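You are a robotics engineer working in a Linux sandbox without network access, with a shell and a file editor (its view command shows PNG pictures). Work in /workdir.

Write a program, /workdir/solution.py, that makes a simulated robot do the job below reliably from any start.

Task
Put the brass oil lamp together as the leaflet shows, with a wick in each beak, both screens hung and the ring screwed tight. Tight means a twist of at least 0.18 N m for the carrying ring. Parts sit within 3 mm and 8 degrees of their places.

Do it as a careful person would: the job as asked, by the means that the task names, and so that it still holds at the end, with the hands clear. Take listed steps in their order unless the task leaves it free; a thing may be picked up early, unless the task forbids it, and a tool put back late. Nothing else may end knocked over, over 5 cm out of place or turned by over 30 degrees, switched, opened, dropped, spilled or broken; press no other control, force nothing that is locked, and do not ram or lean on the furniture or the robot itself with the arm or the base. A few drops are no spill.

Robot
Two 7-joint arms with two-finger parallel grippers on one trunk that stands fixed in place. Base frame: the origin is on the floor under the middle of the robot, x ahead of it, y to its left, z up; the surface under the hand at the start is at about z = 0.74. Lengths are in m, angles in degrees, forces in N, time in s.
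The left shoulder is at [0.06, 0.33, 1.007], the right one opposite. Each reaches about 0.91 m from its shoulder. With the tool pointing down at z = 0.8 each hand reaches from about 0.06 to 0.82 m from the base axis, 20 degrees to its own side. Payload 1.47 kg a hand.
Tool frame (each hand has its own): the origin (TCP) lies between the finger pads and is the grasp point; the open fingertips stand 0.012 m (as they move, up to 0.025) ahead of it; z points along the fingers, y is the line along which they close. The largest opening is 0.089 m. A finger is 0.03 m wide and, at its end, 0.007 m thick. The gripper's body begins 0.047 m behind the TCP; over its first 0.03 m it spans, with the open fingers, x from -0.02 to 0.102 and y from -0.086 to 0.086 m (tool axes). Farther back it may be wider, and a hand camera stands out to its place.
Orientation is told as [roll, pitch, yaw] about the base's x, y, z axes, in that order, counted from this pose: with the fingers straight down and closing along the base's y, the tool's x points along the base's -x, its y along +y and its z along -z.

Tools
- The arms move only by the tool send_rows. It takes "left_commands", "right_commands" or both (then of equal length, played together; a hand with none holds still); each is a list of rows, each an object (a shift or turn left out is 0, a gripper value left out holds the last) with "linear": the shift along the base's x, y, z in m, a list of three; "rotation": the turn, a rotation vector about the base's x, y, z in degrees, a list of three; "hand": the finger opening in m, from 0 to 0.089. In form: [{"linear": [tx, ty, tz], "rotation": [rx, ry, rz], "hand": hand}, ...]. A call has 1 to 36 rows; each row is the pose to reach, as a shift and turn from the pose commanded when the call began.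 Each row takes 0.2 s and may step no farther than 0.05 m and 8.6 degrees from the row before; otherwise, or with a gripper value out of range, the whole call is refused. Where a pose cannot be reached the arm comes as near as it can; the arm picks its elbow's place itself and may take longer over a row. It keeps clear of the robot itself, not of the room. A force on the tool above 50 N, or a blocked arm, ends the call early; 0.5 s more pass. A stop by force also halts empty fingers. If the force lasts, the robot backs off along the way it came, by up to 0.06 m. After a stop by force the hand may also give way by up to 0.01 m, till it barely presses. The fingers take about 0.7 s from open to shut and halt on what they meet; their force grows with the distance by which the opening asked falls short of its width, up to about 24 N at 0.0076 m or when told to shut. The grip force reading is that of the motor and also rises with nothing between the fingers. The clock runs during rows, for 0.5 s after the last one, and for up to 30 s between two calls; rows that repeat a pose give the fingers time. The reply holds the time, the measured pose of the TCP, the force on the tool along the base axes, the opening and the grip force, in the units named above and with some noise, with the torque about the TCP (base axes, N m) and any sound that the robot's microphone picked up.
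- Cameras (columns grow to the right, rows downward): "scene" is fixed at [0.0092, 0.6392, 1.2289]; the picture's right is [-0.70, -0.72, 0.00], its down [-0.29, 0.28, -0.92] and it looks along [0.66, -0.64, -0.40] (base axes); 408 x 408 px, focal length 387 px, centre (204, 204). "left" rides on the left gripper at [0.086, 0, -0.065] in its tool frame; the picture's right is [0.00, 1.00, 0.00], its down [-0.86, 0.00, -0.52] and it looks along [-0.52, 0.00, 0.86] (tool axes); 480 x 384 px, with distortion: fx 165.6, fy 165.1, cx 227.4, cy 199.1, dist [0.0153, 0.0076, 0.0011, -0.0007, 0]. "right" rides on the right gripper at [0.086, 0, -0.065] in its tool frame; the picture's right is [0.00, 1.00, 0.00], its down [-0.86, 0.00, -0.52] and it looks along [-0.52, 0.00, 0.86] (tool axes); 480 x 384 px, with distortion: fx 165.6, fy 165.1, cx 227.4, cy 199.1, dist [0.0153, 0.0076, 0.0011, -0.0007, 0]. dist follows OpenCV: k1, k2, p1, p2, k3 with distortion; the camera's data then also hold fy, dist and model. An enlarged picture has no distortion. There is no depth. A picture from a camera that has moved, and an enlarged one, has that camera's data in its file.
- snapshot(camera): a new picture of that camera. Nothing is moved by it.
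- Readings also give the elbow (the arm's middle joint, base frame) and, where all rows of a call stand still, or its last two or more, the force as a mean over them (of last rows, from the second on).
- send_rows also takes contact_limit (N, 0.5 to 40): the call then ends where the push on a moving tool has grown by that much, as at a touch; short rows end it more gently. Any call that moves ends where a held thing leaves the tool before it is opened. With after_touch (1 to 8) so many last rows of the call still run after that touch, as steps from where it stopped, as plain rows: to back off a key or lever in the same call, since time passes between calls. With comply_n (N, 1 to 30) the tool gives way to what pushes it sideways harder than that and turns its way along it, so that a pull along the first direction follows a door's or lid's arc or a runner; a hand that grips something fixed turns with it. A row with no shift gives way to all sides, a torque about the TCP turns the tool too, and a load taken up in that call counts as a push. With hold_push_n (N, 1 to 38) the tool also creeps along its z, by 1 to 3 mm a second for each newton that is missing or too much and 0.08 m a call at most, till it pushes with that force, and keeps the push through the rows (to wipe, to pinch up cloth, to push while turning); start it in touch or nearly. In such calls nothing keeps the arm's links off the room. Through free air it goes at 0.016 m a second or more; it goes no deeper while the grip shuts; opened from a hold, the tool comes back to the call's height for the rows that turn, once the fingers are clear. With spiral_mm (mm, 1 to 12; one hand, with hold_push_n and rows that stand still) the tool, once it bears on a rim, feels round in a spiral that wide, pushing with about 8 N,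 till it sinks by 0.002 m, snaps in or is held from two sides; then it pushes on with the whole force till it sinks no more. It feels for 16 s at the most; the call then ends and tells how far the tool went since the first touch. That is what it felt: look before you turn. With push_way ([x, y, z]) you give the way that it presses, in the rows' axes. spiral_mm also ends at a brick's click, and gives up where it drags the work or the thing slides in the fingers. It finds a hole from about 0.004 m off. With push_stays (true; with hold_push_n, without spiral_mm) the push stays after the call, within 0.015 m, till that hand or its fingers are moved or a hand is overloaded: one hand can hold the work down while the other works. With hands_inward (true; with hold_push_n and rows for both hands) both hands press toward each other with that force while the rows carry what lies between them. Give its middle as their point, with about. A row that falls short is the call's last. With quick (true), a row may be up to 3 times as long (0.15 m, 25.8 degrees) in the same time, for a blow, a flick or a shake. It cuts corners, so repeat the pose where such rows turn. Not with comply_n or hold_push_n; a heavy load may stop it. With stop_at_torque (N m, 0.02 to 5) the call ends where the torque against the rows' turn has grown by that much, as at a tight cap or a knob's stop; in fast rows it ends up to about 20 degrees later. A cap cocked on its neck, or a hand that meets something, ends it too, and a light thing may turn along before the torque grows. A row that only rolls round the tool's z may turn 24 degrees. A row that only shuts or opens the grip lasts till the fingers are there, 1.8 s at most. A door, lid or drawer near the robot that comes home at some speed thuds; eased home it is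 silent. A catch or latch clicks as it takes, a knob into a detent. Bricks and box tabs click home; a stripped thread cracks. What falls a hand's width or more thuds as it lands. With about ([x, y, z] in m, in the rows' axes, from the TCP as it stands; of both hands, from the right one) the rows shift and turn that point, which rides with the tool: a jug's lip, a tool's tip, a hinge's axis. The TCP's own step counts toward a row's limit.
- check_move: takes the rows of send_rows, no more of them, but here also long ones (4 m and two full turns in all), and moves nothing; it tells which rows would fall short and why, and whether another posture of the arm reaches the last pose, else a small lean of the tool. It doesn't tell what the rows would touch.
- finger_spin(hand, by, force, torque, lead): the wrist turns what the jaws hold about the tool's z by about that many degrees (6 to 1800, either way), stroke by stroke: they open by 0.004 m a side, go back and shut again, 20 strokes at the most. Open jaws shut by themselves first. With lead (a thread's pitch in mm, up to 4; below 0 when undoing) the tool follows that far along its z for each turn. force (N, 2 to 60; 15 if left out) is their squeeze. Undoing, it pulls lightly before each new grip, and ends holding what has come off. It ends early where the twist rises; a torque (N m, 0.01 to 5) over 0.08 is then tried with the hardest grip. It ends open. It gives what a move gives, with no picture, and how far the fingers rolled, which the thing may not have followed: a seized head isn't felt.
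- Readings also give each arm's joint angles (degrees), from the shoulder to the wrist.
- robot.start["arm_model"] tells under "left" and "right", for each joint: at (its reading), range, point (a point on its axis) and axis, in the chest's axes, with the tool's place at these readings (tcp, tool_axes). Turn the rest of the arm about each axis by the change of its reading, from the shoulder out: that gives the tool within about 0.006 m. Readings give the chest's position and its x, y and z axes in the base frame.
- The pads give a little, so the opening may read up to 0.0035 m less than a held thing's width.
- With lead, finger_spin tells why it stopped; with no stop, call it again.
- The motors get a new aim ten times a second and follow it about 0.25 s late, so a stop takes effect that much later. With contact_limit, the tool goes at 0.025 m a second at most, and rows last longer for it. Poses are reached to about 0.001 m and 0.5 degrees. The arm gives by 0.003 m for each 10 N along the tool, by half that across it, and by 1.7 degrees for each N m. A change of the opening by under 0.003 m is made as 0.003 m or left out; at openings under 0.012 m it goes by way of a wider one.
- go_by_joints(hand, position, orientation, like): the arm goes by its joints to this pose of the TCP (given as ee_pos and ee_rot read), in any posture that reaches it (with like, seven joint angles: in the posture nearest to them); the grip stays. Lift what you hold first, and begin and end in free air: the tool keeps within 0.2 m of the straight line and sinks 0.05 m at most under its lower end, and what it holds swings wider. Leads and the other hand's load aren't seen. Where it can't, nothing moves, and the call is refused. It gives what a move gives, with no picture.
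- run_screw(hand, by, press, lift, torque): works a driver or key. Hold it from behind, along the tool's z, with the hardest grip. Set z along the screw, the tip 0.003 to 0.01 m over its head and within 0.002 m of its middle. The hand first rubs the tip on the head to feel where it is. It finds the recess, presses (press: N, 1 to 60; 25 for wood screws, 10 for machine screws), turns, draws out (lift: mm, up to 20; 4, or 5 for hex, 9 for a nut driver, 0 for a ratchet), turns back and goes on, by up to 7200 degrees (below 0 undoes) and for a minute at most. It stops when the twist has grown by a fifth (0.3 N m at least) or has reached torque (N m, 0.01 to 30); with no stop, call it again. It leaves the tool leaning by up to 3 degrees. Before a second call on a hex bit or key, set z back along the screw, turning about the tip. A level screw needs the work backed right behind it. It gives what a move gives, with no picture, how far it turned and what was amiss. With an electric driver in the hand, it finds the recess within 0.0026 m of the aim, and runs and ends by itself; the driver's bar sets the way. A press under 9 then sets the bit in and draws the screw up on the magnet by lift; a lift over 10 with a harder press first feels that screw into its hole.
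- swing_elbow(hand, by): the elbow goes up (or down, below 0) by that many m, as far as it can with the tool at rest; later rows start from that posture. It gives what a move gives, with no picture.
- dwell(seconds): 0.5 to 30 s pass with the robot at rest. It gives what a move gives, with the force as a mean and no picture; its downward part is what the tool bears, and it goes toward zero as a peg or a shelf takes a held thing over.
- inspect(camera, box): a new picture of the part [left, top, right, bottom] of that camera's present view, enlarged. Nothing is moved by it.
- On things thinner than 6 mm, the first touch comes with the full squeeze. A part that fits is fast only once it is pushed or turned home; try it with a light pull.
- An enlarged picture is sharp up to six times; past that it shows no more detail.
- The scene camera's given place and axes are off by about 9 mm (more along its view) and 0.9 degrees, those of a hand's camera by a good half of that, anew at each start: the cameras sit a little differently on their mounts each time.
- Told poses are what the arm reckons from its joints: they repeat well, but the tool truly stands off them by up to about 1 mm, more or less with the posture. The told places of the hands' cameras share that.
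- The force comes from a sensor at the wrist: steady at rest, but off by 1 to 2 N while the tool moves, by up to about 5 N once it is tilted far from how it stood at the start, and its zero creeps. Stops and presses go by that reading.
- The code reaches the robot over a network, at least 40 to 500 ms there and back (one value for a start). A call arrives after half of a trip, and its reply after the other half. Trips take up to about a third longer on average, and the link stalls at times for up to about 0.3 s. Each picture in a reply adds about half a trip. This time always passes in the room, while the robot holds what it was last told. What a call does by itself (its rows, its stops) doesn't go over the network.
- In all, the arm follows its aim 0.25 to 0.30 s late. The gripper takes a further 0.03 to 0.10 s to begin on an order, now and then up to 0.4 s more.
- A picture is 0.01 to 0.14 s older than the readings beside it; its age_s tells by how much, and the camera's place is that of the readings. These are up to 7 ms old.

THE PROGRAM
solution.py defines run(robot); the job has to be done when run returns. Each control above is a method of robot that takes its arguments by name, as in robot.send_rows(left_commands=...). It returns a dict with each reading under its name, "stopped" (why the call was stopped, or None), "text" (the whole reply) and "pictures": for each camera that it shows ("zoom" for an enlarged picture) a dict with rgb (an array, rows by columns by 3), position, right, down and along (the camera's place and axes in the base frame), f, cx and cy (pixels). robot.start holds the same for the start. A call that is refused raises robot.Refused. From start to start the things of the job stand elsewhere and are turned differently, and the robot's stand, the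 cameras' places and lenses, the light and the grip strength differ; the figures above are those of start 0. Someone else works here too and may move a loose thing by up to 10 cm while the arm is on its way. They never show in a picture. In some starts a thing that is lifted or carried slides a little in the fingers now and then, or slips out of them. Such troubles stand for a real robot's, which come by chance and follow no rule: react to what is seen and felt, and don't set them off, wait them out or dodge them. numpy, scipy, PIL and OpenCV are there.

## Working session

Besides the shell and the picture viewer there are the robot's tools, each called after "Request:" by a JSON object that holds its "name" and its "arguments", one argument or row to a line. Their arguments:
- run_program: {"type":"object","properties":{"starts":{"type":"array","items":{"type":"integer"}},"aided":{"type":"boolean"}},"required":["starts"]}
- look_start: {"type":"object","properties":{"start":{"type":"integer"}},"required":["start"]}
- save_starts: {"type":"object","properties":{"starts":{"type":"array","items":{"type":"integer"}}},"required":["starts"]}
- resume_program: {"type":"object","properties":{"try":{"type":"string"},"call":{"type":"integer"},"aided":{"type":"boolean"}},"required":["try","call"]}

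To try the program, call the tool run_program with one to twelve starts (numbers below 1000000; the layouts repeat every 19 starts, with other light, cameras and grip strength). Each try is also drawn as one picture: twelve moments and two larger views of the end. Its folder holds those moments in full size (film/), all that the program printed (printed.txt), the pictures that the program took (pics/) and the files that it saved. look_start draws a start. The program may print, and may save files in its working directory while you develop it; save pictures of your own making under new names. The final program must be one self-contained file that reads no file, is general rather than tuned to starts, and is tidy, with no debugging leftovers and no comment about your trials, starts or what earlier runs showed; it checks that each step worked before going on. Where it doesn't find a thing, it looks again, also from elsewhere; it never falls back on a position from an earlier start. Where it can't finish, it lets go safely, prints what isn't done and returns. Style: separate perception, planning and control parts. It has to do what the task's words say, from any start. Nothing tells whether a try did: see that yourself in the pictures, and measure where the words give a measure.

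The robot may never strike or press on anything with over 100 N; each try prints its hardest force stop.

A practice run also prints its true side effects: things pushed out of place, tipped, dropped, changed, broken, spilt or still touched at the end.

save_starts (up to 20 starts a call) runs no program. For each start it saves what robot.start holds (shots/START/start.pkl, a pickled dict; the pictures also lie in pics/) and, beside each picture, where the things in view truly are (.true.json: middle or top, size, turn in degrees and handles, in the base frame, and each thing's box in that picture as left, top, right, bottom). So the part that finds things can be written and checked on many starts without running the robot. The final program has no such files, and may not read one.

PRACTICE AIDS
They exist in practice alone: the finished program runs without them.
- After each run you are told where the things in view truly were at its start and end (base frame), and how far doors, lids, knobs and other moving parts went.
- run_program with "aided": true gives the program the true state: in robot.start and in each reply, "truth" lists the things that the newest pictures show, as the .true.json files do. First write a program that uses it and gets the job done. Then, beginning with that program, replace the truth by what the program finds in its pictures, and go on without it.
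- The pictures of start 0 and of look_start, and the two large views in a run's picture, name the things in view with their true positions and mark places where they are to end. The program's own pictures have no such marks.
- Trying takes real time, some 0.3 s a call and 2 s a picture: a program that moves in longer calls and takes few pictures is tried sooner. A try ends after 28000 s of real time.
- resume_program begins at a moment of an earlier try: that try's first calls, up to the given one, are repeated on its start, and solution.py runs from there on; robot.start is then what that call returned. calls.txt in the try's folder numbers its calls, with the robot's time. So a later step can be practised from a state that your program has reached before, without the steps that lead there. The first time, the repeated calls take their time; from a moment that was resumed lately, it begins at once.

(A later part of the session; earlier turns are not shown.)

Request:
{"name": "run_program", "arguments": {
  "starts": [42,56,63,66,67,68,69,70,71,72,73,74],
  "aided": true
}}

```text
start 42: the program ran to its end; ended at 917 s after 461 calls; force stops 0; side effects: none; picture: runs/031_start42/film.png
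truly, at the start (base frame, m): lamp foot middle [0.598, -0.041, 0.844], turned -8.0 degrees; lamp baluster middle [0.628, 0.317, 0.759], turned -166.0 degrees; drip dish middle [0.53, 0.141, 0.75], turned -109.0 degrees; brass bead middle [0.703, 0.319, 0.75], turned 139.0 degrees; oil font middle [0.477, 0.369, 0.755], turned 53.0 degrees; wick holder middle [0.535, -0.207, 0.747], turned 101.0 degrees; wick holder middle [0.427, 0.017, 0.757], turned -37.0 degrees; wick holder middle [0.562, -0.255, 0.757], turned 162.0 degrees; wick holder middle [0.57, -0.314, 0.757], turned 168.0 degrees; domed cover middle [0.762, 0.155, 0.753], turned -156.0 degrees; screen arm middle [0.501, -0.499, 0.751], turned -107.0 degrees; lamp screen middle [0.653, -0.179, 0.76], turned 97.0 degrees; lamp screen middle [0.512, -0.173, 0.746], turned 93.0 degrees; carrying ring middle [0.588, -0.39, 0.748], turned -163.0 degrees; wick stand middle [0.422, -0.3, 0.753], turned -90.0 degrees; screen rest middle [0.637, -0.251, 0.772], turned -97.0 degrees
truly, at the end (base frame, m): lamp foot middle [0.42, 0.001, 0.844], turned -15.0 degrees; lamp baluster middle [0.421, 0.0, 0.799], turned 169.0 degrees; drip dish middle [0.42, 0.001, 0.828], turned -21.0 degrees; brass bead middle [0.42, 0.0, 0.848], turned 65.0 degrees; oil font middle [0.42, 0.0, 0.873], turned 41.0 degrees; wick holder middle [0.387, 0.038, 0.893], turned -30.0 degrees; wick holder middle [0.383, -0.033, 0.893], turned -27.0 degrees; wick holder middle [0.453, -0.037, 0.893], turned 114.0 degrees; wick holder middle [0.458, 0.034, 0.893], turned -161.0 degrees; domed cover middle [0.42, 0.0, 0.901], turned -126.0 degrees; screen arm middle [0.42, 0.0, 0.925], turned 132.0 degrees; lamp screen middle [0.368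, 0.058, 0.916], turned 132.0 degrees; lamp screen middle [0.472, -0.058, 0.916], turned -48.0 degrees; carrying ring middle [0.42, 0.001, 0.965], turned -91.0 degrees; wick stand middle [0.422, -0.3, 0.753], turned -90.0 degrees
The lamp is put together.

start 56: the program ran to its end; ended at 1124 s after 578 calls; force stops 0; side effects: none; picture: runs/031_start56/film.png
truly, at the start (base frame, m): lamp foot middle [0.609, -0.153, 0.844], turned -95.0 degrees; lamp baluster middle [0.496, -0.207, 0.759], turned -89.0 degrees; drip dish middle [0.514, 0.059, 0.75], turned -70.0 degrees; brass bead middle [0.481, -0.13, 0.75], turned -40.0 degrees; oil font middle [0.519, 0.304, 0.755], turned 51.0 degrees; wick holder middle [0.541, -0.522, 0.757], turned -167.0 degrees; wick holder middle [0.699, -0.392, 0.757], turned 23.0 degrees; wick holder middle [0.418, -0.193, 0.757], turned 53.0 degrees; wick holder middle [0.45, -0.227, 0.757], turned 166.0 degrees; domed cover middle [0.797, 0.075, 0.753], turned 162.0 degrees; screen arm middle [0.515, -0.338, 0.751], turned 81.0 degrees; lamp screen middle [0.605, -0.587, 0.746], turned -4.0 degrees; lamp screen middle [0.58, -0.313, 0.747], turned 138.0 degrees; carrying ring middle [0.477, -0.592, 0.748], turned -31.0 degrees; wick stand middle [0.422, -0.4, 0.753], turned -90.0 degrees; screen rest middle [0.63, -0.324, 0.772], turned -88.0 degrees
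truly, at the end (base frame, m): lamp foot middle [0.425, -0.041, 0.844], turned -89.0 degrees; lamp baluster middle [0.425, -0.04, 0.799], turned -91.0 degrees; drip dish middle [0.425, -0.041, 0.828], turned 162.0 degrees; brass bead middle [0.426, -0.041, 0.848], turned -32.0 degrees; oil font middle [0.426, -0.041, 0.873], turned 39.0 degrees; wick holder middle [0.387, -0.072, 0.893], turned -99.0 degrees; wick holder middle [0.464, -0.01, 0.893], turned 66.0 degrees; wick holder middle [0.456, -0.08, 0.893], turned 56.0 degrees; wick holder middle [0.394, -0.002, 0.893], turned 164.0 degrees; domed cover middle [0.425, -0.041, 0.901], turned 153.0 degrees; screen arm middle [0.425, -0.041, 0.925], turned 129.0 degrees; lamp screen middle [0.474, -0.102, 0.916], turned -51.0 degrees; lamp screen middle [0.377, 0.02, 0.916], turned 129.0 degrees; carrying ring middle [0.425, -0.041, 0.965], turned -106.0 degrees; wick stand middle [0.422, -0.4, 0.753], turned -90.0 degrees
Trying again: the left arm was stopped on its way.
Trying again: the oil font slipped out of the fingers.
The lamp is put together.

start 63: the program ran to its end; ended at 972 s after 492 calls; force stops 0; side effects: none; picture: runs/031_start63/film.png
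truly, at the start (base frame, m): lamp foot middle [0.566, -0.114, 0.844], turned 144.0 degrees; lamp baluster middle [0.597, 0.03, 0.759], turned 35.0 degrees; drip dish middle [0.756, -0.015, 0.75], turned -171.0 degrees; brass bead middle [0.435, 0.003, 0.75], turned 138.0 degrees; oil font middle [0.416, 0.215, 0.755], turned 113.0 degrees; wick holder middle [0.498, -0.587, 0.757], turned 179.0 degrees; wick holder middle [0.546, -0.493, 0.757], turned -54.0 degrees; wick holder middle [0.38, -0.561, 0.757], turned -38.0 degrees; wick holder middle [0.515, -0.241, 0.757], turned 145.0 degrees; domed cover middle [0.629, 0.152, 0.753], turned 59.0 degrees; screen arm middle [0.41, -0.13, 0.751], turned 64.0 degrees; lamp screen middle [0.417, -0.282, 0.748], turned -45.0 degrees; lamp screen middle [0.576, -0.252, 0.746], turned 86.0 degrees; carrying ring middle [0.393, -0.257, 0.748], turned -102.0 degrees; wick stand middle [0.372, -0.401, 0.753], turned -90.0 degrees; screen rest middle [0.587, -0.35, 0.772], turned -90.0 degrees
truly, at the end (base frame, m): lamp foot middle [0.37, 0.081, 0.844], turned 145.0 degrees; lamp baluster middle [0.37, 0.081, 0.799], turned -61.0 degrees; drip dish middle [0.371, 0.081, 0.828], turned -76.0 degrees; brass bead middle [0.37, 0.081, 0.848], turned 165.0 degrees; oil font middle [0.371, 0.081, 0.873], turned 51.0 degrees; wick holder middle [0.339, 0.042, 0.893], turned -109.0 degrees; wick holder middle [0.41, 0.05, 0.893], turned -66.0 degrees; wick holder middle [0.332, 0.113, 0.893], turned 133.0 degrees; wick holder middle [0.402, 0.12, 0.893], turned 174.0 degrees; domed cover middle [0.371, 0.081, 0.901], turned 37.0 degrees; screen arm middle [0.37, 0.081, 0.925], turned 141.0 degrees; lamp screen middle [0.309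, 0.13, 0.916], turned 141.0 degrees; lamp screen middle [0.431, 0.032, 0.916], turned -39.0 degrees; carrying ring middle [0.37, 0.081, 0.965], turned -9.0 degrees; wick stand middle [0.373, -0.401, 0.753], turned -90.0 degrees
Trying again: the foot is not where it was.
The lamp is put together.

start 66: the program ran to its end; ended at 736 s after 414 calls; force stops 0; side effects: none; picture: runs/031_start66/film.png
truly, at the start (base frame, m): lamp foot middle [0.451, -0.079, 0.844], turned -31.0 degrees; lamp baluster middle [0.351, 0.138, 0.759], turned 35.0 degrees; drip dish middle [0.748, -0.094, 0.75], turned -134.0 degrees; brass bead middle [0.371, 0.035, 0.75], turned -91.0 degrees; oil font middle [0.546, 0.298, 0.755], turned -90.0 degrees; wick holder middle [0.407, -0.258, 0.757], turned -74.0 degrees; wick holder middle [0.382, -0.211, 0.757], turned 137.0 degrees; wick holder middle [0.618, -0.192, 0.757], turned -86.0 degrees; wick holder middle [0.523, -0.424, 0.757], turned -51.0 degrees; domed cover middle [0.597, 0.011, 0.753], turned -111.0 degrees; screen arm middle [0.523, -0.29, 0.751], turned 93.0 degrees; lamp screen middle [0.651, -0.248, 0.759], turned 171.0 degrees; lamp screen middle [0.462, -0.56, 0.746], turned 102.0 degrees; carrying ring middle [0.563, -0.52, 0.748], turned 106.0 degrees; wick stand middle [0.372, -0.4, 0.753], turned -90.0 degrees; screen rest middle [0.6, -0.295, 0.772], turned -99.0 degrees
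truly, at the end (base frame, m): lamp foot middle [0.451, -0.079, 0.844], turned -31.0 degrees; lamp baluster middle [0.451, -0.08, 0.799], turned 38.0 degrees; drip dish middle [0.451, -0.08, 0.828], turned 70.0 degrees; brass bead middle [0.451, -0.079, 0.848], turned -95.0 degrees; oil font middle [0.451, -0.079, 0.873], turned -59.0 degrees; wick holder middle [0.476, -0.121, 0.893], turned -61.0 degrees; wick holder middle [0.425, -0.036, 0.893], turned 154.0 degrees; wick holder middle [0.408, -0.104, 0.893], turned -3.0 degrees; wick holder middle [0.493, -0.053, 0.893], turned -8.0 degrees; domed cover middle [0.45, -0.08, 0.901], turned -114.0 degrees; screen arm middle [0.451, -0.08, 0.925], turned 121.0 degrees; lamp screen middle [0.41, -0.013, 0.916], turned 121.0 degrees; lamp screen middle [0.491, -0.147, 0.916], turned -59.0 degrees; carrying ring middle [0.451, -0.079, 0.965], turned -110.0 degrees; wick stand middle [0.372, -0.4, 0.753], turned -90.0 degrees
The lamp is put together.

start 67: the program ran to its end; ended at 901 s after 491 calls; force stops 0; side effects: none; picture: runs/031_start67/film.png
truly, at the start (base frame, m): lamp foot middle [0.596, -0.062, 0.844], turned 157.0 degrees; lamp baluster middle [0.404, 0.116, 0.759], turned 78.0 degrees; drip dish middle [0.572, 0.171, 0.75], turned 173.0 degrees; brass bead middle [0.31, 0.247, 0.75], turned -112.0 degrees; oil font middle [0.398, 0.376, 0.755], turned 103.0 degrees; wick holder middle [0.286, -0.074, 0.757], turned -61.0 degrees; wick holder middle [0.326, -0.047, 0.757], turned -3.0 degrees; wick holder middle [0.441, -0.473, 0.757], turned -10.0 degrees; wick holder middle [0.327, -0.083, 0.757], turned -23.0 degrees; domed cover middle [0.441, -0.019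, 0.753], turned 36.0 degrees; screen arm middle [0.583, -0.44, 0.751], turned -163.0 degrees; lamp screen middle [0.479, -0.281, 0.746], turned 135.0 degrees; lamp screen middle [0.409, -0.2, 0.758], turned -85.0 degrees; carrying ring middle [0.624, -0.193, 0.748], turned 72.0 degrees; screen rest middle [0.537, -0.25, 0.772], turned -90.0 degrees; wick stand middle [0.322, -0.3, 0.753], turned -90.0 degrees
truly, at the end (base frame, m): lamp foot middle [0.481, 0.001, 0.844], turned 162.0 degrees; lamp baluster middle [0.482, 0.0, 0.799], turned -11.0 degrees; drip dish middle [0.482, 0.001, 0.828], turned -12.0 degrees; brass bead middle [0.481, 0.001, 0.848], turned -125.0 degrees; oil font middle [0.481, 0.001, 0.873], turned 128.0 degrees; wick holder middle [0.45, 0.04, 0.893], turned -51.0 degrees; wick holder middle [0.52, 0.031, 0.893], turned -14.0 degrees; wick holder middle [0.442, -0.03, 0.893], turned 43.0 degrees; wick holder middle [0.511, -0.039, 0.893], turned 14.0 degrees; domed cover middle [0.481, 0.0, 0.901], turned 47.0 degrees; screen arm middle [0.481, 0.001, 0.925], turned -53.0 degrees; lamp screen middle [0.433, 0.062, 0.916], turned 127.0 degrees; lamp screen middle [0.528, -0.061, 0.916], turned -53.0 degrees; carrying ring middle [0.481, 0.001, 0.965], turned -96.0 degrees; wick stand middle [0.322, -0.3, 0.753], turned -90.0 degrees; screen rest middle [0.537, -0.25, 0.772], turned -90.0 degrees
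Trying again: the fingers did not get hold of the cover.
The lamp is put together.

start 68: the program ran to its end; ended at 907 s after 446 calls; force stops 0; side effects: none; picture: runs/031_start68/film.png
truly, at the start (base frame, m): lamp foot middle [0.605, 0.08, 0.844], turned -7.0 degrees; lamp baluster middle [0.461, -0.09, 0.759], turned -54.0 degrees; drip dish middle [0.689, 0.305, 0.75], turned 35.0 degrees; brass bead middle [0.499, 0.19, 0.75], turned 11.0 degrees; oil font middle [0.487, 0.322, 0.755], turned 144.0 degrees; wick holder middle [0.42, -0.224, 0.757], turned 165.0 degrees; wick holder middle [0.445, -0.464, 0.757], turned -7.0 degrees; wick holder middle [0.359, -0.482, 0.757], turned -96.0 degrees; wick holder middle [0.402, -0.459, 0.757], turned -153.0 degrees; domed cover middle [0.77, -0.05, 0.753], turned 96.0 degrees; screen arm middle [0.625, -0.394, 0.751], turned -119.0 degrees; lamp screen middle [0.523, -0.242, 0.758], turned 18.0 degrees; lamp screen middle [0.511, -0.167, 0.746], turned -149.0 degrees; carrying ring middle [0.684, -0.12, 0.748], turned -83.0 degrees; wick stand middle [0.422, -0.35, 0.753], turned -90.0 degrees; screen rest middle [0.567, -0.227, 0.772], turned -72.0 degrees
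truly, at the end (base frame, m): lamp foot middle [0.427, 0.02, 0.844], turned -8.0 degrees; lamp baluster middle [0.426, 0.019, 0.799], turned -82.0 degrees; drip dish middle [0.426, 0.019, 0.828], turned 126.0 degrees; brass bead middle [0.426, 0.019, 0.848], turned 171.0 degrees; oil font middle [0.427, 0.019, 0.873], turned 132.0 degrees; wick holder middle [0.46, -0.018, 0.893], turned -150.0 degrees; wick holder middle [0.464, 0.052, 0.893], turned 108.0 degrees; wick holder middle [0.39, -0.014, 0.893], turned -28.0 degrees; wick holder middle [0.394, 0.056, 0.893], turned 70.0 degrees; domed cover middle [0.426, 0.02, 0.901], turned 168.0 degrees; screen arm middle [0.427, 0.019, 0.925], turned -49.0 degrees; lamp screen middle [0.478, -0.04, 0.916], turned -49.0 degrees; lamp screen middle [0.376, 0.078, 0.916], turned 131.0 degrees; carrying ring middle [0.427, 0.02, 0.965], turned -102.0 degrees; wick stand middle [0.422, -0.35, 0.753], turned -90.0 degrees
The lamp is put together.

start 69: the program ran to its end; ended at 1140 s after 554 calls; force stops 0; side effects: none; picture: runs/031_start69/film.png
truly, at the start (base frame, m): lamp foot middle [0.493, -0.077, 0.844], turned -91.0 degrees; lamp baluster middle [0.45, 0.216, 0.759], turned 60.0 degrees; drip dish middle [0.482, 0.096, 0.75], turned 166.0 degrees; brass bead middle [0.613, 0.235, 0.75], turned -65.0 degrees; oil font middle [0.395, 0.385, 0.755], turned 101.0 degrees; wick holder middle [0.401, -0.255, 0.757], turned -169.0 degrees; wick holder middle [0.44, -0.196, 0.757], turned -136.0 degrees; wick holder middle [0.399, -0.143, 0.757], turned -46.0 degrees; wick holder middle [0.28, -0.447, 0.757], turned -64.0 degrees; domed cover middle [0.339, -0.056, 0.753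], turned 158.0 degrees; screen arm middle [0.6, -0.203, 0.751], turned 97.0 degrees; lamp screen middle [0.29, -0.106, 0.746], turned 170.0 degrees; lamp screen middle [0.452, -0.27, 0.749], turned -135.0 degrees; carrying ring middle [0.546, -0.536, 0.748], turned 8.0 degrees; screen rest middle [0.511, -0.323, 0.772], turned -105.0 degrees; wick stand middle [0.322, -0.35, 0.753], turned -90.0 degrees
truly, at the end (base frame, m): lamp foot middle [0.49, -0.038, 0.844], turned -90.0 degrees; lamp baluster middle [0.49, -0.038, 0.799], turned 110.0 degrees; drip dish middle [0.49, -0.038, 0.828], turned 27.0 degrees; brass bead middle [0.49, -0.038, 0.848], turned -124.0 degrees; oil font middle [0.491, -0.038, 0.873], turned 127.0 degrees; wick holder middle [0.461, 0.001, 0.893], turned -147.0 degrees; wick holder middle [0.53, -0.008, 0.893], turned -127.0 degrees; wick holder middle [0.521, -0.078, 0.893], turned -25.0 degrees; wick holder middle [0.451, -0.068, 0.893], turned -145.0 degrees; domed cover middle [0.491, -0.038, 0.901], turned 160.0 degrees; screen arm middle [0.49, -0.037, 0.925], turned -54.0 degrees; lamp screen middle [0.536, -0.101, 0.916], turned -54.0 degrees; lamp screen middle [0.445, 0.026, 0.916], turned 126.0 degrees; carrying ring middle [0.49, -0.038, 0.965], turned -100.0 degrees; wick stand middle [0.322, -0.35, 0.753], turned -90.0 degrees; screen rest middle [0.511, -0.323, 0.772], turned -105.0 degrees
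Trying again: the oil font slipped out of the fingers.
Trying again: the wick holder is not where it was.
Trying again: the wick holder is not where it was.
The lamp is put together.

start 70: the program ran to its end; ended at 462 s after 240 calls; force stops 0; side effects: none; picture: runs/031_start70/film.png
truly, at the start (base frame, m): lamp foot middle [0.728, -0.033, 0.844], turned 2.0 degrees; lamp baluster middle [0.46, 0.252, 0.759], turned 131.0 degrees; drip dish middle [0.581, 0.141, 0.75], turned -20.0 degrees; brass bead middle [0.419, 0.026, 0.75], turned 141.0 degrees; oil font middle [0.562, 0.368, 0.755], turned -115.0 degrees; wick holder middle [0.699, -0.162, 0.757], turned 161.0 degrees; wick holder middle [0.489, -0.008, 0.757], turned 73.0 degrees; wick holder middle [0.526, -0.101, 0.757], turned 39.0 degrees; wick holder middle [0.476, -0.157, 0.757], turned -149.0 degrees; domed cover middle [0.432, 0.168, 0.753], turned 20.0 degrees; screen arm middle [0.461, -0.497, 0.751], turned 172.0 degrees; lamp screen middle [0.542, -0.033, 0.746], turned -51.0 degrees; lamp screen middle [0.703, -0.447, 0.758], turned -61.0 degrees; carrying ring middle [0.735, -0.229, 0.748], turned 72.0 degrees; wick stand middle [0.422, -0.3, 0.753], turned -90.0 degrees; screen rest middle [0.637, -0.25, 0.772], turned -90.0 degrees
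truly, at the end (base frame, m): lamp foot middle [0.749, 0.039, 0.844], turned 2.0 degrees; lamp baluster middle [0.46, 0.252, 0.759], turned 131.0 degrees; drip dish middle [0.581, 0.141, 0.75], turned -20.0 degrees; brass bead middle [0.419, 0.026, 0.75], turned 141.0 degrees; oil font middle [0.562, 0.368, 0.755], turned -115.0 degrees; wick holder middle [0.699, -0.162, 0.757], turned 161.0 degrees; wick holder middle [0.489, -0.008, 0.757], turned 73.0 degrees; wick holder middle [0.526, -0.101, 0.757], turned 39.0 degrees; wick holder middle [0.476, -0.157, 0.757], turned -149.0 degrees; domed cover middle [0.433, -0.069, 0.753], turned -12.0 degrees; screen arm middle [0.461, -0.497, 0.751], turned 172.0 degrees; lamp screen middle [0.542, -0.033, 0.746], turned -51.0 degrees; lamp screen middle [0.703, -0.447, 0.758], turned -61.0 degrees; carrying ring middle [0.735, -0.229, 0.748], turned 72.0 degrees; wick stand middle [0.422, -0.3, 0.753], turned -90.0 degrees
Trying again: the foot slipped out of the fingers.
Trying again: the right arm was stopped on its way.
Trying again: the foot slipped out of the fingers.
Trying again: the right arm was stopped on its way.
Trying again: the foot slipped out of the fingers.
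Trying again: the foot slipped out of the fingers.
Trying again: the foot slipped out of the fingers.
Trying again: the right arm was stopped on its way.
Trying again: the foot slipped out of the fingers.
Giving up: the foot slipped out of the fingers.
Not done: drip dish not mounted, oil font not mounted, cover not mounted, screen arm not mounted, screen not mounted, screen not mounted, baluster not mounted, carrying ring not mounted, bead not mounted, wick holder not mounted, wick holder not mounted, wick holder not mounted, wick holder not mounted, ring not tight.

start 71: the program ran to its end; ended at 890 s after 432 calls; force stops 0; side effects: none; picture: runs/031_start71/film.png
truly, at the start (base frame, m): lamp foot middle [0.563, -0.077, 0.844], turned -89.0 degrees; lamp baluster middle [0.564, 0.228, 0.759], turned -88.0 degrees; drip dish middle [0.588, 0.112, 0.75], turned -117.0 degrees; brass bead middle [0.472, 0.054, 0.75], turned -7.0 degrees; oil font middle [0.624, 0.372, 0.755], turned 165.0 degrees; wick holder middle [0.625, -0.206, 0.757], turned -105.0 degrees; wick holder middle [0.751, -0.212, 0.757], turned 138.0 degrees; wick holder middle [0.423, -0.272, 0.757], turned -41.0 degrees; wick holder middle [0.415, -0.05, 0.757], turned 9.0 degrees; domed cover middle [0.865, 0.108, 0.753], turned -63.0 degrees; screen arm middle [0.594, -0.326, 0.751], turned 79.0 degrees; lamp screen middle [0.743, -0.28, 0.746], turned 56.0 degrees; lamp screen middle [0.726, -0.341, 0.756], turned 91.0 degrees; carrying ring middle [0.712, -0.482, 0.748], turned 145.0 degrees; wick stand middle [0.472, -0.3, 0.753], turned -90.0 degrees; screen rest middle [0.687, -0.25, 0.772], turned -90.0 degrees
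truly, at the end (base frame, m): lamp foot middle [0.522, -0.019, 0.844], turned -83.0 degrees; lamp baluster middle [0.523, -0.02, 0.799], turned -174.0 degrees; drip dish middle [0.522, -0.02, 0.828], turned -140.0 degrees; brass bead middle [0.522, -0.019, 0.848], turned -46.0 degrees; oil font middle [0.522, -0.019, 0.873], turned 122.0 degrees; wick holder middle [0.495, 0.023, 0.893], turned -9.0 degrees; wick holder middle [0.563, 0.008, 0.893], turned 176.0 degrees; wick holder middle [0.48, -0.045, 0.893], turned -5.0 degrees; wick holder middle [0.548, -0.061, 0.893], turned 101.0 degrees; domed cover middle [0.522, -0.02, 0.901], turned -11.0 degrees; screen arm middle [0.522, -0.02, 0.925], turned 122.0 degrees; lamp screen middle [0.564, -0.086, 0.916], turned -58.0 degrees; lamp screen middle [0.48, 0.046, 0.916], turned 122.0 degrees; carrying ring middle [0.522, -0.019, 0.965], turned -100.0 degrees; wick stand middle [0.472, -0.3, 0.753], turned -90.0 degrees
The lamp is put together.

start 72: the program ran to its end; ended at 845 s after 450 calls; force stops 0; side effects: none; picture: runs/031_start72/film.png
truly, at the start (base frame, m): lamp foot middle [0.348, -0.14, 0.844], turned -110.0 degrees; lamp baluster middle [0.32, 0.008, 0.759], turned 18.0 degrees; drip dish middle [0.633, 0.02, 0.75], turned 71.0 degrees; brass bead middle [0.467, -0.16, 0.75], turned -25.0 degrees; oil font middle [0.419, 0.176, 0.755], turned 1.0 degrees; wick holder middle [0.482, -0.043, 0.757], turned 112.0 degrees; wick holder middle [0.447, -0.37, 0.757], turned 155.0 degrees; wick holder middle [0.273, -0.265, 0.757], turned -16.0 degrees; wick holder middle [0.469, -0.217, 0.757], turned 18.0 degrees; domed cover middle [0.407, 0.013, 0.753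], turned -7.0 degrees; screen arm middle [0.386, -0.358, 0.751], turned -85.0 degrees; lamp screen middle [0.513, -0.525, 0.746], turned 178.0 degrees; lamp screen middle [0.591, -0.117, 0.758], turned 7.0 degrees; carrying ring middle [0.589, -0.446, 0.748], turned -122.0 degrees; wick stand middle [0.322, -0.35, 0.753], turned -90.0 degrees; screen rest middle [0.537, -0.3, 0.772], turned -90.0 degrees
truly, at the end (base frame, m): lamp foot middle [0.347, -0.139, 0.844], turned -111.0 degrees; lamp baluster middle [0.347, -0.139, 0.799], turned 4.0 degrees; drip dish middle [0.348, -0.14, 0.828], turned -3.0 degrees; brass bead middle [0.347, -0.14, 0.848], turned -65.0 degrees; oil font middle [0.348, -0.139, 0.873], turned -55.0 degrees; wick holder middle [0.377, -0.179, 0.893], turned 97.0 degrees; wick holder middle [0.389, -0.11, 0.893], turned -166.0 degrees; wick holder middle [0.307, -0.168, 0.893], turned 138.0 degrees; wick holder middle [0.319, -0.098, 0.893], turned 12.0 degrees; domed cover middle [0.348, -0.14, 0.901], turned -45.0 degrees; screen arm middle [0.347, -0.139, 0.925], turned -55.0 degrees; lamp screen middle [0.392, -0.203, 0.916], turned -55.0 degrees; lamp screen middle [0.302, -0.076, 0.916], turned 125.0 degrees; carrying ring middle [0.347, -0.139, 0.965], turned -124.0 degrees; wick stand middle [0.322, -0.35, 0.753], turned -90.0 degrees; screen rest middle [0.537, -0.3, 0.772], turned -90.0 degrees
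Trying again: the fingers did not get hold of the cover.
The lamp is put together.

start 73: the program ran to its end; ended at 863 s after 465 calls; force stops 0; side effects: none; picture: runs/031_start73/film.png
truly, at the start (base frame, m): lamp foot middle [0.625, -0.173, 0.844], turned -7.0 degrees; lamp baluster middle [0.581, -0.041, 0.759], turned -155.0 degrees; drip dish middle [0.677, 0.111, 0.75], turned -8.0 degrees; brass bead middle [0.486, -0.067, 0.75], turned -43.0 degrees; oil font middle [0.512, 0.234, 0.755], turned -118.0 degrees; wick holder middle [0.468, -0.389, 0.757], turned -60.0 degrees; wick holder middle [0.461, -0.354, 0.757], turned 95.0 degrees; wick holder middle [0.656, -0.516, 0.757], turned 4.0 degrees; wick holder middle [0.402, -0.46, 0.757], turned 5.0 degrees; domed cover middle [0.802, 0.209, 0.753], turned 95.0 degrees; screen arm middle [0.765, -0.324, 0.751], turned -91.0 degrees; lamp screen middle [0.722, -0.272, 0.758], turned 175.0 degrees; lamp screen middle [0.711, -0.071, 0.758], turned -99.0 degrees; carrying ring middle [0.536, -0.5, 0.748], turned -177.0 degrees; wick stand middle [0.422, -0.35, 0.753], turned -90.0 degrees; screen rest middle [0.667, -0.329, 0.772], turned -96.0 degrees
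truly, at the end (base frame, m): lamp foot middle [0.419, 0.021, 0.844], turned -4.0 degrees; lamp baluster middle [0.419, 0.02, 0.799], turned -38.0 degrees; drip dish middle [0.419, 0.021, 0.828], turned 172.0 degrees; brass bead middle [0.42, 0.021, 0.848], turned 82.0 degrees; oil font middle [0.42, 0.021, 0.873], turned -136.0 degrees; wick holder middle [0.385, 0.057, 0.893], turned 148.0 degrees; wick holder middle [0.383, -0.014, 0.893], turned 147.0 degrees; wick holder middle [0.455, 0.055, 0.893], turned 58.0 degrees; wick holder middle [0.454, -0.015, 0.893], turned 72.0 degrees; domed cover middle [0.419, 0.02, 0.901], turned 64.0 degrees; screen arm middle [0.419, 0.021, 0.925], turned 134.0 degrees; lamp screen middle [0.364, 0.076, 0.916], turned 134.0 degrees; lamp screen middle [0.474, -0.035, 0.916], turned -47.0 degrees; carrying ring middle [0.419, 0.021, 0.965], turned -102.0 degrees; wick stand middle [0.422, -0.35, 0.753], turned -90.0 degrees
Trying again: the screen slipped out of the fingers.
The lamp is put together.

start 74: the program ran to its end; ended at 910 s after 454 calls; force stops 0; side effects: none; picture: runs/031_start74/film.png
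truly, at the start (base frame, m): lamp foot middle [0.705, -0.173, 0.844], turned -59.0 degrees; lamp baluster middle [0.415, 0.179, 0.759], turned 129.0 degrees; drip dish middle [0.633, 0.062, 0.75], turned -10.0 degrees; brass bead middle [0.502, 0.275, 0.75], turned -178.0 degrees; oil font middle [0.465, 0.057, 0.755], turned -64.0 degrees; wick holder middle [0.437, -0.35, 0.759], turned -23.0 degrees; wick holder middle [0.502, -0.491, 0.757], turned 179.0 degrees; wick holder middle [0.368, -0.108, 0.757], turned -59.0 degrees; wick holder middle [0.461, -0.146, 0.757], turned -38.0 degrees; domed cover middle [0.578, 0.212, 0.753], turned 122.0 degrees; screen arm middle [0.668, -0.598, 0.751], turned -19.0 degrees; lamp screen middle [0.723, -0.417, 0.758], turned 71.0 degrees; lamp screen middle [0.626, -0.489, 0.746], turned 31.0 degrees; carrying ring middle [0.519, -0.274, 0.748], turned 129.0 degrees; wick stand middle [0.418, -0.365, 0.753], turned -82.0 degrees; screen rest middle [0.637, -0.35, 0.772], turned -90.0 degrees
truly, at the end (base frame, m): lamp foot middle [0.478, 0.011, 0.844], turned -46.0 degrees; lamp baluster middle [0.478, 0.011, 0.799], turned 63.0 degrees; drip dish middle [0.478, 0.012, 0.828], turned 46.0 degrees; brass bead middle [0.478, 0.012, 0.848], turned 94.0 degrees; oil font middle [0.478, 0.011, 0.873], turned -50.0 degrees; wick holder middle [0.437, -0.35, 0.759], turned -23.0 degrees; wick holder middle [0.515, 0.043, 0.893], turned -126.0 degrees; wick holder middle [0.446, 0.049, 0.893], turned -39.0 degrees; wick holder middle [0.44, -0.021, 0.893], turned -29.0 degrees; domed cover middle [0.578, 0.212, 0.753], turned 122.0 degrees; screen arm middle [0.668, -0.598, 0.751], turned -19.0 degrees; lamp screen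 middle [0.723, -0.417, 0.758], turned 71.0 degrees; lamp screen middle [0.626, -0.489, 0.746], turned 31.0 degrees; carrying ring middle [0.519, -0.274, 0.748], turned 129.0 degrees; wick stand middle [0.418, -0.365, 0.753], turned -82.0 degrees
Trying again: no hand can get the wick holder to its seat.
Trying again: no hand can get the wick holder to its seat.
Trying again: no hand can get the wick holder to its seat.
Trying again: no hand can get the wick holder to its seat.
Trying again: no hand can get the wick holder to its seat.
Trying again: no hand can get the wick holder to its seat.
Trying again: no hand can get the wick holder to its seat.
Trying again: no hand can get the wick holder to its seat.
Trying again: no hand can get the wick holder to its seat.
Giving up: no hand can get the wick holder to its seat.
Not done: cover not mounted, screen arm not mounted, screen not mounted, screen not mounted, carrying ring not mounted, wick holder not mounted, ring not tight.
```

```bash
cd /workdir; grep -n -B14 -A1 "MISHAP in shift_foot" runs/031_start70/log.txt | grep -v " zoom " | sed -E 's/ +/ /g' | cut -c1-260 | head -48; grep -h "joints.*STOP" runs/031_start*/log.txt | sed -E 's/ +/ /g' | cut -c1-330
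```

```text
54-CONFIRM cover True d[ 1.2 -0.6 0. ] r[-0. 0. 1.4]
55-SHIFT_FOOT 
56-PICK <right grip [2] cost 0.2 at [724.4 -34.4 929.6] z[ 0.4 0.1 -0.9]> 
57- 47 t111 r rows n=1 P[431.3 -70.5 855.9] F[ 0.4 0. -0.4] T[ 0. 5. -1.] g23.2 
58- 48 t114 r joints P[ 724.5 -34.4 1014.6] F[-0.1 0. -0.5] T[ 1. -4. -1.] g23.2 
60-CONFIRM foot True d[ 0.3 -1.7 0. ] r[-0. 0. -0.1]
61- 50 t117 r rows n=12 contact_limit=4 P[724.2 -36.2 967.9] F[-0.2 -0.3 -0.1] T[ 4. -4. 1.] g23.2 
63-CONFIRM foot True d[-0.2 0.2 0. ] r[-0. -0. -0.3]
64- 52 t121 r rows n=12 contact_limit=4 P[724.5 -35.3 929.7] F[-0.3 -0.2 0. ] T[ 4. -4. 0.] g23.2 
65- 53 t123 r rows n=1 P[724.3 -34.8 929.7] F[-0.3 1. 0. ] T[ 6. -6. 7.] g6.7 
66- 54 t126 r rows n=12 P[725.4 -35.3 976.8] F[-0.1 0.1 0.8] T[ 2. 0. -1.] g0.0 STOP stopped in row 12 (right hand): the held thing left the tool; the commanded pose is now the measured one
67:MISHAP in shift_foot the foot slipped out of the fingers
68-MISHAP in make_room the foot slipped out of the fingers
--
101-STOCK missing []
102-MAKE_ROOM 
103-SHIFT_FOOT 
104-PICK <right grip [2] cost 0.2 at [721.6 -37.1 929.8] z[ 0.4 0.1 -0.9]> 
105- 84 t178 r rows n=1 P[ 556.3 -290.7 1060.5] F[ 0.2 -0.1 -0.4] T[1. 2. 0.] g23.2 
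106- 85 t180 r joints P[ 721.7 -38. 1014.6] F[ 0. 0.1 -0.6] T[-1. -3. 0.] g23.2 
108-CONFIRM foot True d[-0.1 -1.5 0. ] r[-0. 0. 0.8]
109- 87 t185 r rows n=11 contact_limit=4 P[721.1 -37.6 968.4] F[-0.3 -0.2 -0.3] T[ 3. -7. 0.] g23.2 
111-CONFIRM foot True d[-0.2 0.2 0. ] r[ 0. -0. 0.2]
112- 89 t188 r rows n=12 contact_limit=4 P[721.8 -38.4 929.6] F[-0.1 -0.1 -0.3] T[ 2. -4. 0.] g23.2 
113- 90 t190 r rows n=1 P[721.6 -37.4 929.5] F[-0.2 2.6 -0.2] T[ 4. -5. 0.] g6.7 
114- 91 t194 r rows n=12 P[722.9 -38.3 978.5] F[-0.4 -0.2 0.2] T[ 1. -6. 2.] g0.0 STOP stopped in row 12 (right hand): the held thing left the tool; the commanded pose is now the measured one
115:MISHAP in shift_foot the foot slipped out of the fingers
116-MISHAP in make_room the foot slipped out of the fingers
--
149-STOCK missing []
150-MAKE_ROOM 
151-SHIFT_FOOT 
152-PICK <right grip [2] cost 0.2 at [717.7 -38.5 930.2] z[ 0.4 0.1 -0.9]> 
153- 121 t243 r rows n=1 P[ 555.7 -290.6 1060.8] F[ 0.2 0.1 -0.6] T[-1. 2. -1.] g22.4 
154- 122 t245 r joints P[ 717.3 -38.2 1015.6] F[-0.5 -0.3 -0.9] T[ 4. -12. 2.] g22.4 
156-CONFIRM foot True d[-0.6 -1.3 0. ] r[-0. 0. 1.1]
157- 124 t248 r rows n=12 contact_limit=4 P[717.3 -40.2 967.2] F[-0.4 0. -0.9] T[ 2. -11. 0.] g22.4 
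159-CONFIRM foot True d[-0.4 -0.1 0. ] r[0. 0. 2.8]
160- 126 t252 r rows n=13 contact_limit=4 P[716.3 -40.2 930.8] F[-0.5 -0.1 -0.4] T[ 3. -10. 0.] g22.4 
161- 127 t254 r rows n=1 P[716.3 -39.6 931.2] F[-0.5 1.3 -0.6] T[ 5. -10. -1.] g6.7 
162- 128 t257 r rows n=12 P[717.3 -39.8 979. ] F[-0.5 -0.2 -0.5] T[ 6. -11. 1.] g0.0 STOP stopped in row 12 (right hand): the held thing left the tool; the commanded pose is now the measured one
163:MISHAP in shift_foot the foot slipped out of the fingers
164-MISHAP in make_room the foot slipped out of the fingers
--
194-STOCK missing []
195-MAKE_ROOM 
196-SHIFT_FOOT 
197-PICK <right grip [2] cost 0.2 at [714.7 -40.7 930.4] z[ 0.4 0.1 -0.9]> 
 130 t258 l joints dq [-11.5 -0.6 3.2 8.1 0.6 -8.3 -6.9] P[521.1 130.3 977.3] F[-3. -5.4 4.1] T[ 54. -31. 2.] g24.4 STOP stopped (left hand): the held thing left the tool; the commanded pose is now the measured one
 128 t281 l joints dq [-8. -1.3 6.7 2.7 -0.8 -1.3 -2.2] P[ 520.3 141.5 1013.1] F[-0.7 -1.2 -0.3] T[ 7. -7. 0.] g0.0 STOP stopped (left hand): the held thing left the tool; the commanded pose is now the measured one
 55 t127 r joints dq [ 25.7 37.6 -0.5 -25.9 -10. -25.6 -32.1] P[724.9 -35.6 977.2] F[ 0. -0.6 0.1] T[ 8. -1. 4.] g0.0 STOP stopped (right hand): the held thing left the tool; the commanded pose is now the measured one
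 92 t194 r joints dq [ 24.9 37.1 0.4 -25.2 -10. -25.8 -33.2] P[721.5 -37.7 978.1] F[-0.6 0.6 -1.1] T[ -3. -14. -1.] g0.0 STOP stopped (right hand): the held thing left the tool; the commanded pose is now the measured one
 201 t392 r joints dq [ 24. 35.6 0.9 -22.2 -8.1 -27.8 -38.2] P[712.6 -44.6 978.4] F[-0.4 0.1 -0.7] T[ 2. -9. -2.] g0.0 STOP stopped (right hand): the held thing left the tool; the commanded pose is now the measured one
```

```bash
cd /workdir; cat dev/mkexp.sh; sed -n 50,57p runs/031_start70/calls.txt | cut -c1-200; grep -n "^FOOT" -A3 src/b_shapes.py; for r in runs/0{21,22,23,24,25,26,27,30,31}_start*; do [ -f $r/log.txt ] && sed -n '/^SHIFT_FOOT/,/^MOUNT_NEXT/p' $r/log.txt | sed -E 's/ +/ /g; s/\[ /[/g' | awk -v r=$r '/^PICK/{g=$4} /rows n=1 .* g6\.[0-9]/&&!z{split($0,a,"P\\[");split(a[2],b,"[] ]");z=b[3]} /contact_limit=7/{split($0,a,"P\\[");split(a[2],b,"[] ]"); printf "%s %s %.1f; ", substr(r,6), g, b[3]-z; exit}'; done
```

```text
#!/bin/bash
# mkexp.sh START exp.py : solution.py = src + model of START + exp.py (for resume experiments)
cd /workdir
python3 - "$1" > /tmp/model.py <<'PY'
import pickle,sys
st=pickle.load(open(f'/workdir/shots/{sys.argv[1]}/start.pkl','rb'))
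print('_ST=',repr({k:st[k] for k in ('arm_model','chest position','chest axes')}))
PY
cat $(ls src/*.py | LC_ALL=C sort) /tmp/model.py $2 > solution.py; python3 -m py_compile solution.py; rm -rf __pycache__
50 117.4 s send_rows
51 117.7 s inspect
52 121.2 s send_rows
53 122.7 s send_rows
54 126.4 s send_rows
55 127.4 s go_by_joints
56 129.3 s go_by_joints
57 131.2 s go_by_joints
84:FOOT = Shape("foot", BRASS, [
85-    lathe((61.7, 0), (61.7, 5), (32, 14), sides=48), lathe((32, 14), (20.4, 22), sides=32), lathe((20.4, 22), (12, 30)),
86-    lathe((12, 30), (10.4, 35)), lathe((10.4, 35), (13.6, 40)),
87-    *(lathe((3.4, z), (3.4, z + 31), sides=16) for z in range(40, 195, 31)),
023_start11 [0] 1.3; 023_start12 [1] 0.9; 023_start13 [2] 1.4; 023_start14 [1] 0.3; 024_start16 [0] 1.5; 025_start0 [2] 1.3; 025_start17 [2] 0.9; 026_start1 [0] 2.0; 026_start4 [1] 1.3; 026_start6 [1] 1.0; 027_start20 [1] 26.6; 027_start23 [0] 0.7; 027_start25 [0] 0.7; 027_start31 [0] 0.5; 027_start37 [0] 1.7; 030_start23 [1] 0.6; 030_start25 [1] 0.3; 030_start42 [0] 0.8; 030_start56 [1] 0.8; 031_start42 [1] 0.9; 031_start56 [0] 0.8; 031_start63 [0] 0.4; 031_start67 [0] 0.7; 031_start68 [0] 0.4; 031_start69 [1] 0.3; 031_start71 [1] 1.2; 031_start73 [1] 0.6; 031_start74 [2] 4.2; 
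```

```bash
cd /workdir; cp solution.py /tmp/solution_dev.py; cat > /tmp/exp1.py <<'EOF'

def run(robot):
    np.set_printoptions(precision=1, suppress=True)
    def rows(rs, **k):
        r = robot.send_rows(right_commands=rs, **k)
        print(np.array(r["right_ee_pos"]) * 1000, np.array(r["right_ft_force"]), np.array(r["right_wrist_torque"]) * 100, r["right_finger_gap"], r["right_grip_force"], (r["stopped"] or "")[:40])
        return r
    print(robot.start["right_grip_force"])
    for i in range(8):
        rows([{"linear": [0, 0, 0.001]}] * 3)
    print("drag")
    for i in range(6):
        rows([{"linear": [-0.003, 0, 0]}] * 3)
    for i in range(3):
        rows([{"linear": [0, 0, 0.001]}] * 3)
    print("down")
    rows([{"hand": 0.03}])
    rows([{"linear": [0, 0, -0.004 * i]} for i in range(1, 6)])
    rows([{"hand": 0.0}])
    for i in range(6):
        rows([{"linear": [0, 0, 0.0015]}] * 3)
EOF
bash dev/mkexp.sh 13 /tmp/exp1.py
```

```text
(no output)
```

Request:
{"name": "resume_program", "arguments": {
  "try": "031_start70",
  "call": 53
}}

```text
start 70: the program ran to its end; ended at 162 s after 26 calls; force stops 0; side effects: ol foot is still touched; picture: runs/032_start70/film.png
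truly, at the start (base frame, m): lamp foot middle [0.728, -0.033, 0.844], turned 2.0 degrees; lamp baluster middle [0.46, 0.252, 0.759], turned 131.0 degrees; drip dish middle [0.581, 0.141, 0.75], turned -20.0 degrees; brass bead middle [0.419, 0.026, 0.75], turned 141.0 degrees; oil font middle [0.562, 0.368, 0.755], turned -115.0 degrees; wick holder middle [0.699, -0.162, 0.757], turned 161.0 degrees; wick holder middle [0.489, -0.008, 0.757], turned 73.0 degrees; wick holder middle [0.526, -0.101, 0.757], turned 39.0 degrees; wick holder middle [0.476, -0.157, 0.757], turned -149.0 degrees; domed cover middle [0.432, 0.168, 0.753], turned 20.0 degrees; screen arm middle [0.461, -0.497, 0.751], turned 172.0 degrees; lamp screen middle [0.542, -0.033, 0.746], turned -51.0 degrees; lamp screen middle [0.703, -0.447, 0.758], turned -61.0 degrees; carrying ring middle [0.735, -0.229, 0.748], turned 72.0 degrees; wick stand middle [0.422, -0.3, 0.753], turned -90.0 degrees; screen rest middle [0.637, -0.25, 0.772], turned -90.0 degrees
truly, at the end (base frame, m): lamp foot middle [0.727, -0.031, 0.845], turned -1.0 degrees; lamp baluster middle [0.46, 0.252, 0.759], turned 131.0 degrees; drip dish middle [0.581, 0.141, 0.75], turned -20.0 degrees; brass bead middle [0.419, 0.026, 0.75], turned 141.0 degrees; oil font middle [0.562, 0.368, 0.755], turned -115.0 degrees; wick holder middle [0.699, -0.162, 0.757], turned 161.0 degrees; wick holder middle [0.489, -0.008, 0.757], turned 73.0 degrees; wick holder middle [0.526, -0.101, 0.757], turned 39.0 degrees; wick holder middle [0.476, -0.157, 0.757], turned -149.0 degrees; domed cover middle [0.433, -0.069, 0.753], turned -12.0 degrees; screen arm middle [0.461, -0.497, 0.751], turned 172.0 degrees; lamp screen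 middle [0.542, -0.033, 0.746], turned -51.0 degrees; lamp screen middle [0.703, -0.447, 0.758], turned -61.0 degrees; carrying ring middle [0.735, -0.229, 0.748], turned 72.0 degrees; screen rest middle [0.637, -0.25, 0.772], turned -90.0 degrees; leaflet middle [0.903, -0.358, 0.873], turned -93.0 degrees
19.4
[724.4 -34.9 929.5] [-0.8  1.9  0. ] [ 8. -6.  7.] 0.0067 20.7 
[724.5 -34.9 929.5] [-0.3  2.3 -1. ] [ 7. -5.  7.] 0.0067 19.5 
[724.5 -35.  929.6] [ 0.1  2.3 -1.9] [11. -5.  7.] 0.0067 20.3 
[724.5 -35.4 929.7] [ 0.1  2.3 -3. ] [ 8. -7.  5.] 0.0067 20.0 
[724.4 -35.7 929.9] [ 0.2  0.6 -8.1] [ 3. -1.  2.] 0.0067 19.8 
[725.  -35.8 931.7] [ -0.6  -0.5 -10.4] [4. 0. 2.] 0.0067 20.2 
[725.6 -35.9 933.1] [ -0.4  -0.2 -10.4] [3. 3. 1.] 0.0067 19.7 
[725.6 -36.  933.1] [ -0.6  -0.3 -10.5] [5. 0. 2.] 0.0067 20.3 
drag
[722.8 -35.4 935.2] [ 2.  -0.4 -7.4] [ 1. -8.  2.] 0.0067 20.3 
[720.4 -35.5 936.3] [ 2.5 -0.8 -6.3] [ -6. -21.   3.] 0.0067 20.1 
[717.  -35.8 937.3] [ 3.2 -0.9 -4.5] [ -8. -20.   3.] 0.0067 19.6 
[714.6 -35.9 938.3] [ 3.2 -0.5 -4.3] [-15. -23.   1.] 0.0067 20.4 
[711.6 -36.  938.8] [ 3.6 -1.  -3.4] [ -8. -21.   3.] 0.0067 19.8 
[709.3 -35.7 939.4] [ 3.6 -1.  -2.9] [-17. -24.   2.] 0.0067 19.8 
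[709.2 -35.8 939.4] [ 3.6 -0.8 -3.9] [-14. -26.   2.] 0.0067 19.6 
[708.8 -35.9 939.5] [ 3.4 -0.9 -4.5] [-12. -21.   3.] 0.0067 20.2 
[707.9 -35.9 939.9] [ 3.2 -0.5 -5.5] [-16. -21.   2.] 0.0067 19.9 
down
[708.1 -35.8 940. ] [ 0.1  0.1 -0.6] [ 1. -4.  1.] 0.0297 0.1 
[706.5 -35.6 920.5] [ 0.  -0.2 -0.4] [ 5. -2.  2.] 0.0297 0.1 
[707.4 -38.3 920.1] [ 0.2 -2.7 -0.1] [-1. -6. -4.] 0.0067 19.9 
[707.4 -38.3 920.1] [-0.4 -3.1 -1.4] [-1. -7. -5.] 0.0067 19.6 
[707.4 -38.3 920.2] [ 0.3 -2.5 -2.5] [-3. -5. -6.] 0.0067 19.4 
[707.4 -38.1 920.3] [ 1.1 -2.1 -4.4] [-3.  0. -4.] 0.0067 20.0 
[706.6 -35.6 921.5] [  0.1  -0.9 -10.1] [-9. 15. -1.] 0.0067 19.7 
[706.8 -35.9 924. ] [ -0.6  -1.  -10.3] [-3. 13.  1.] 0.0067 20.0 
[707.  -36.3 926.3] [-0.7 -1.2 -9.9] [-3. 11.  0.] 0.0067 19.7
```

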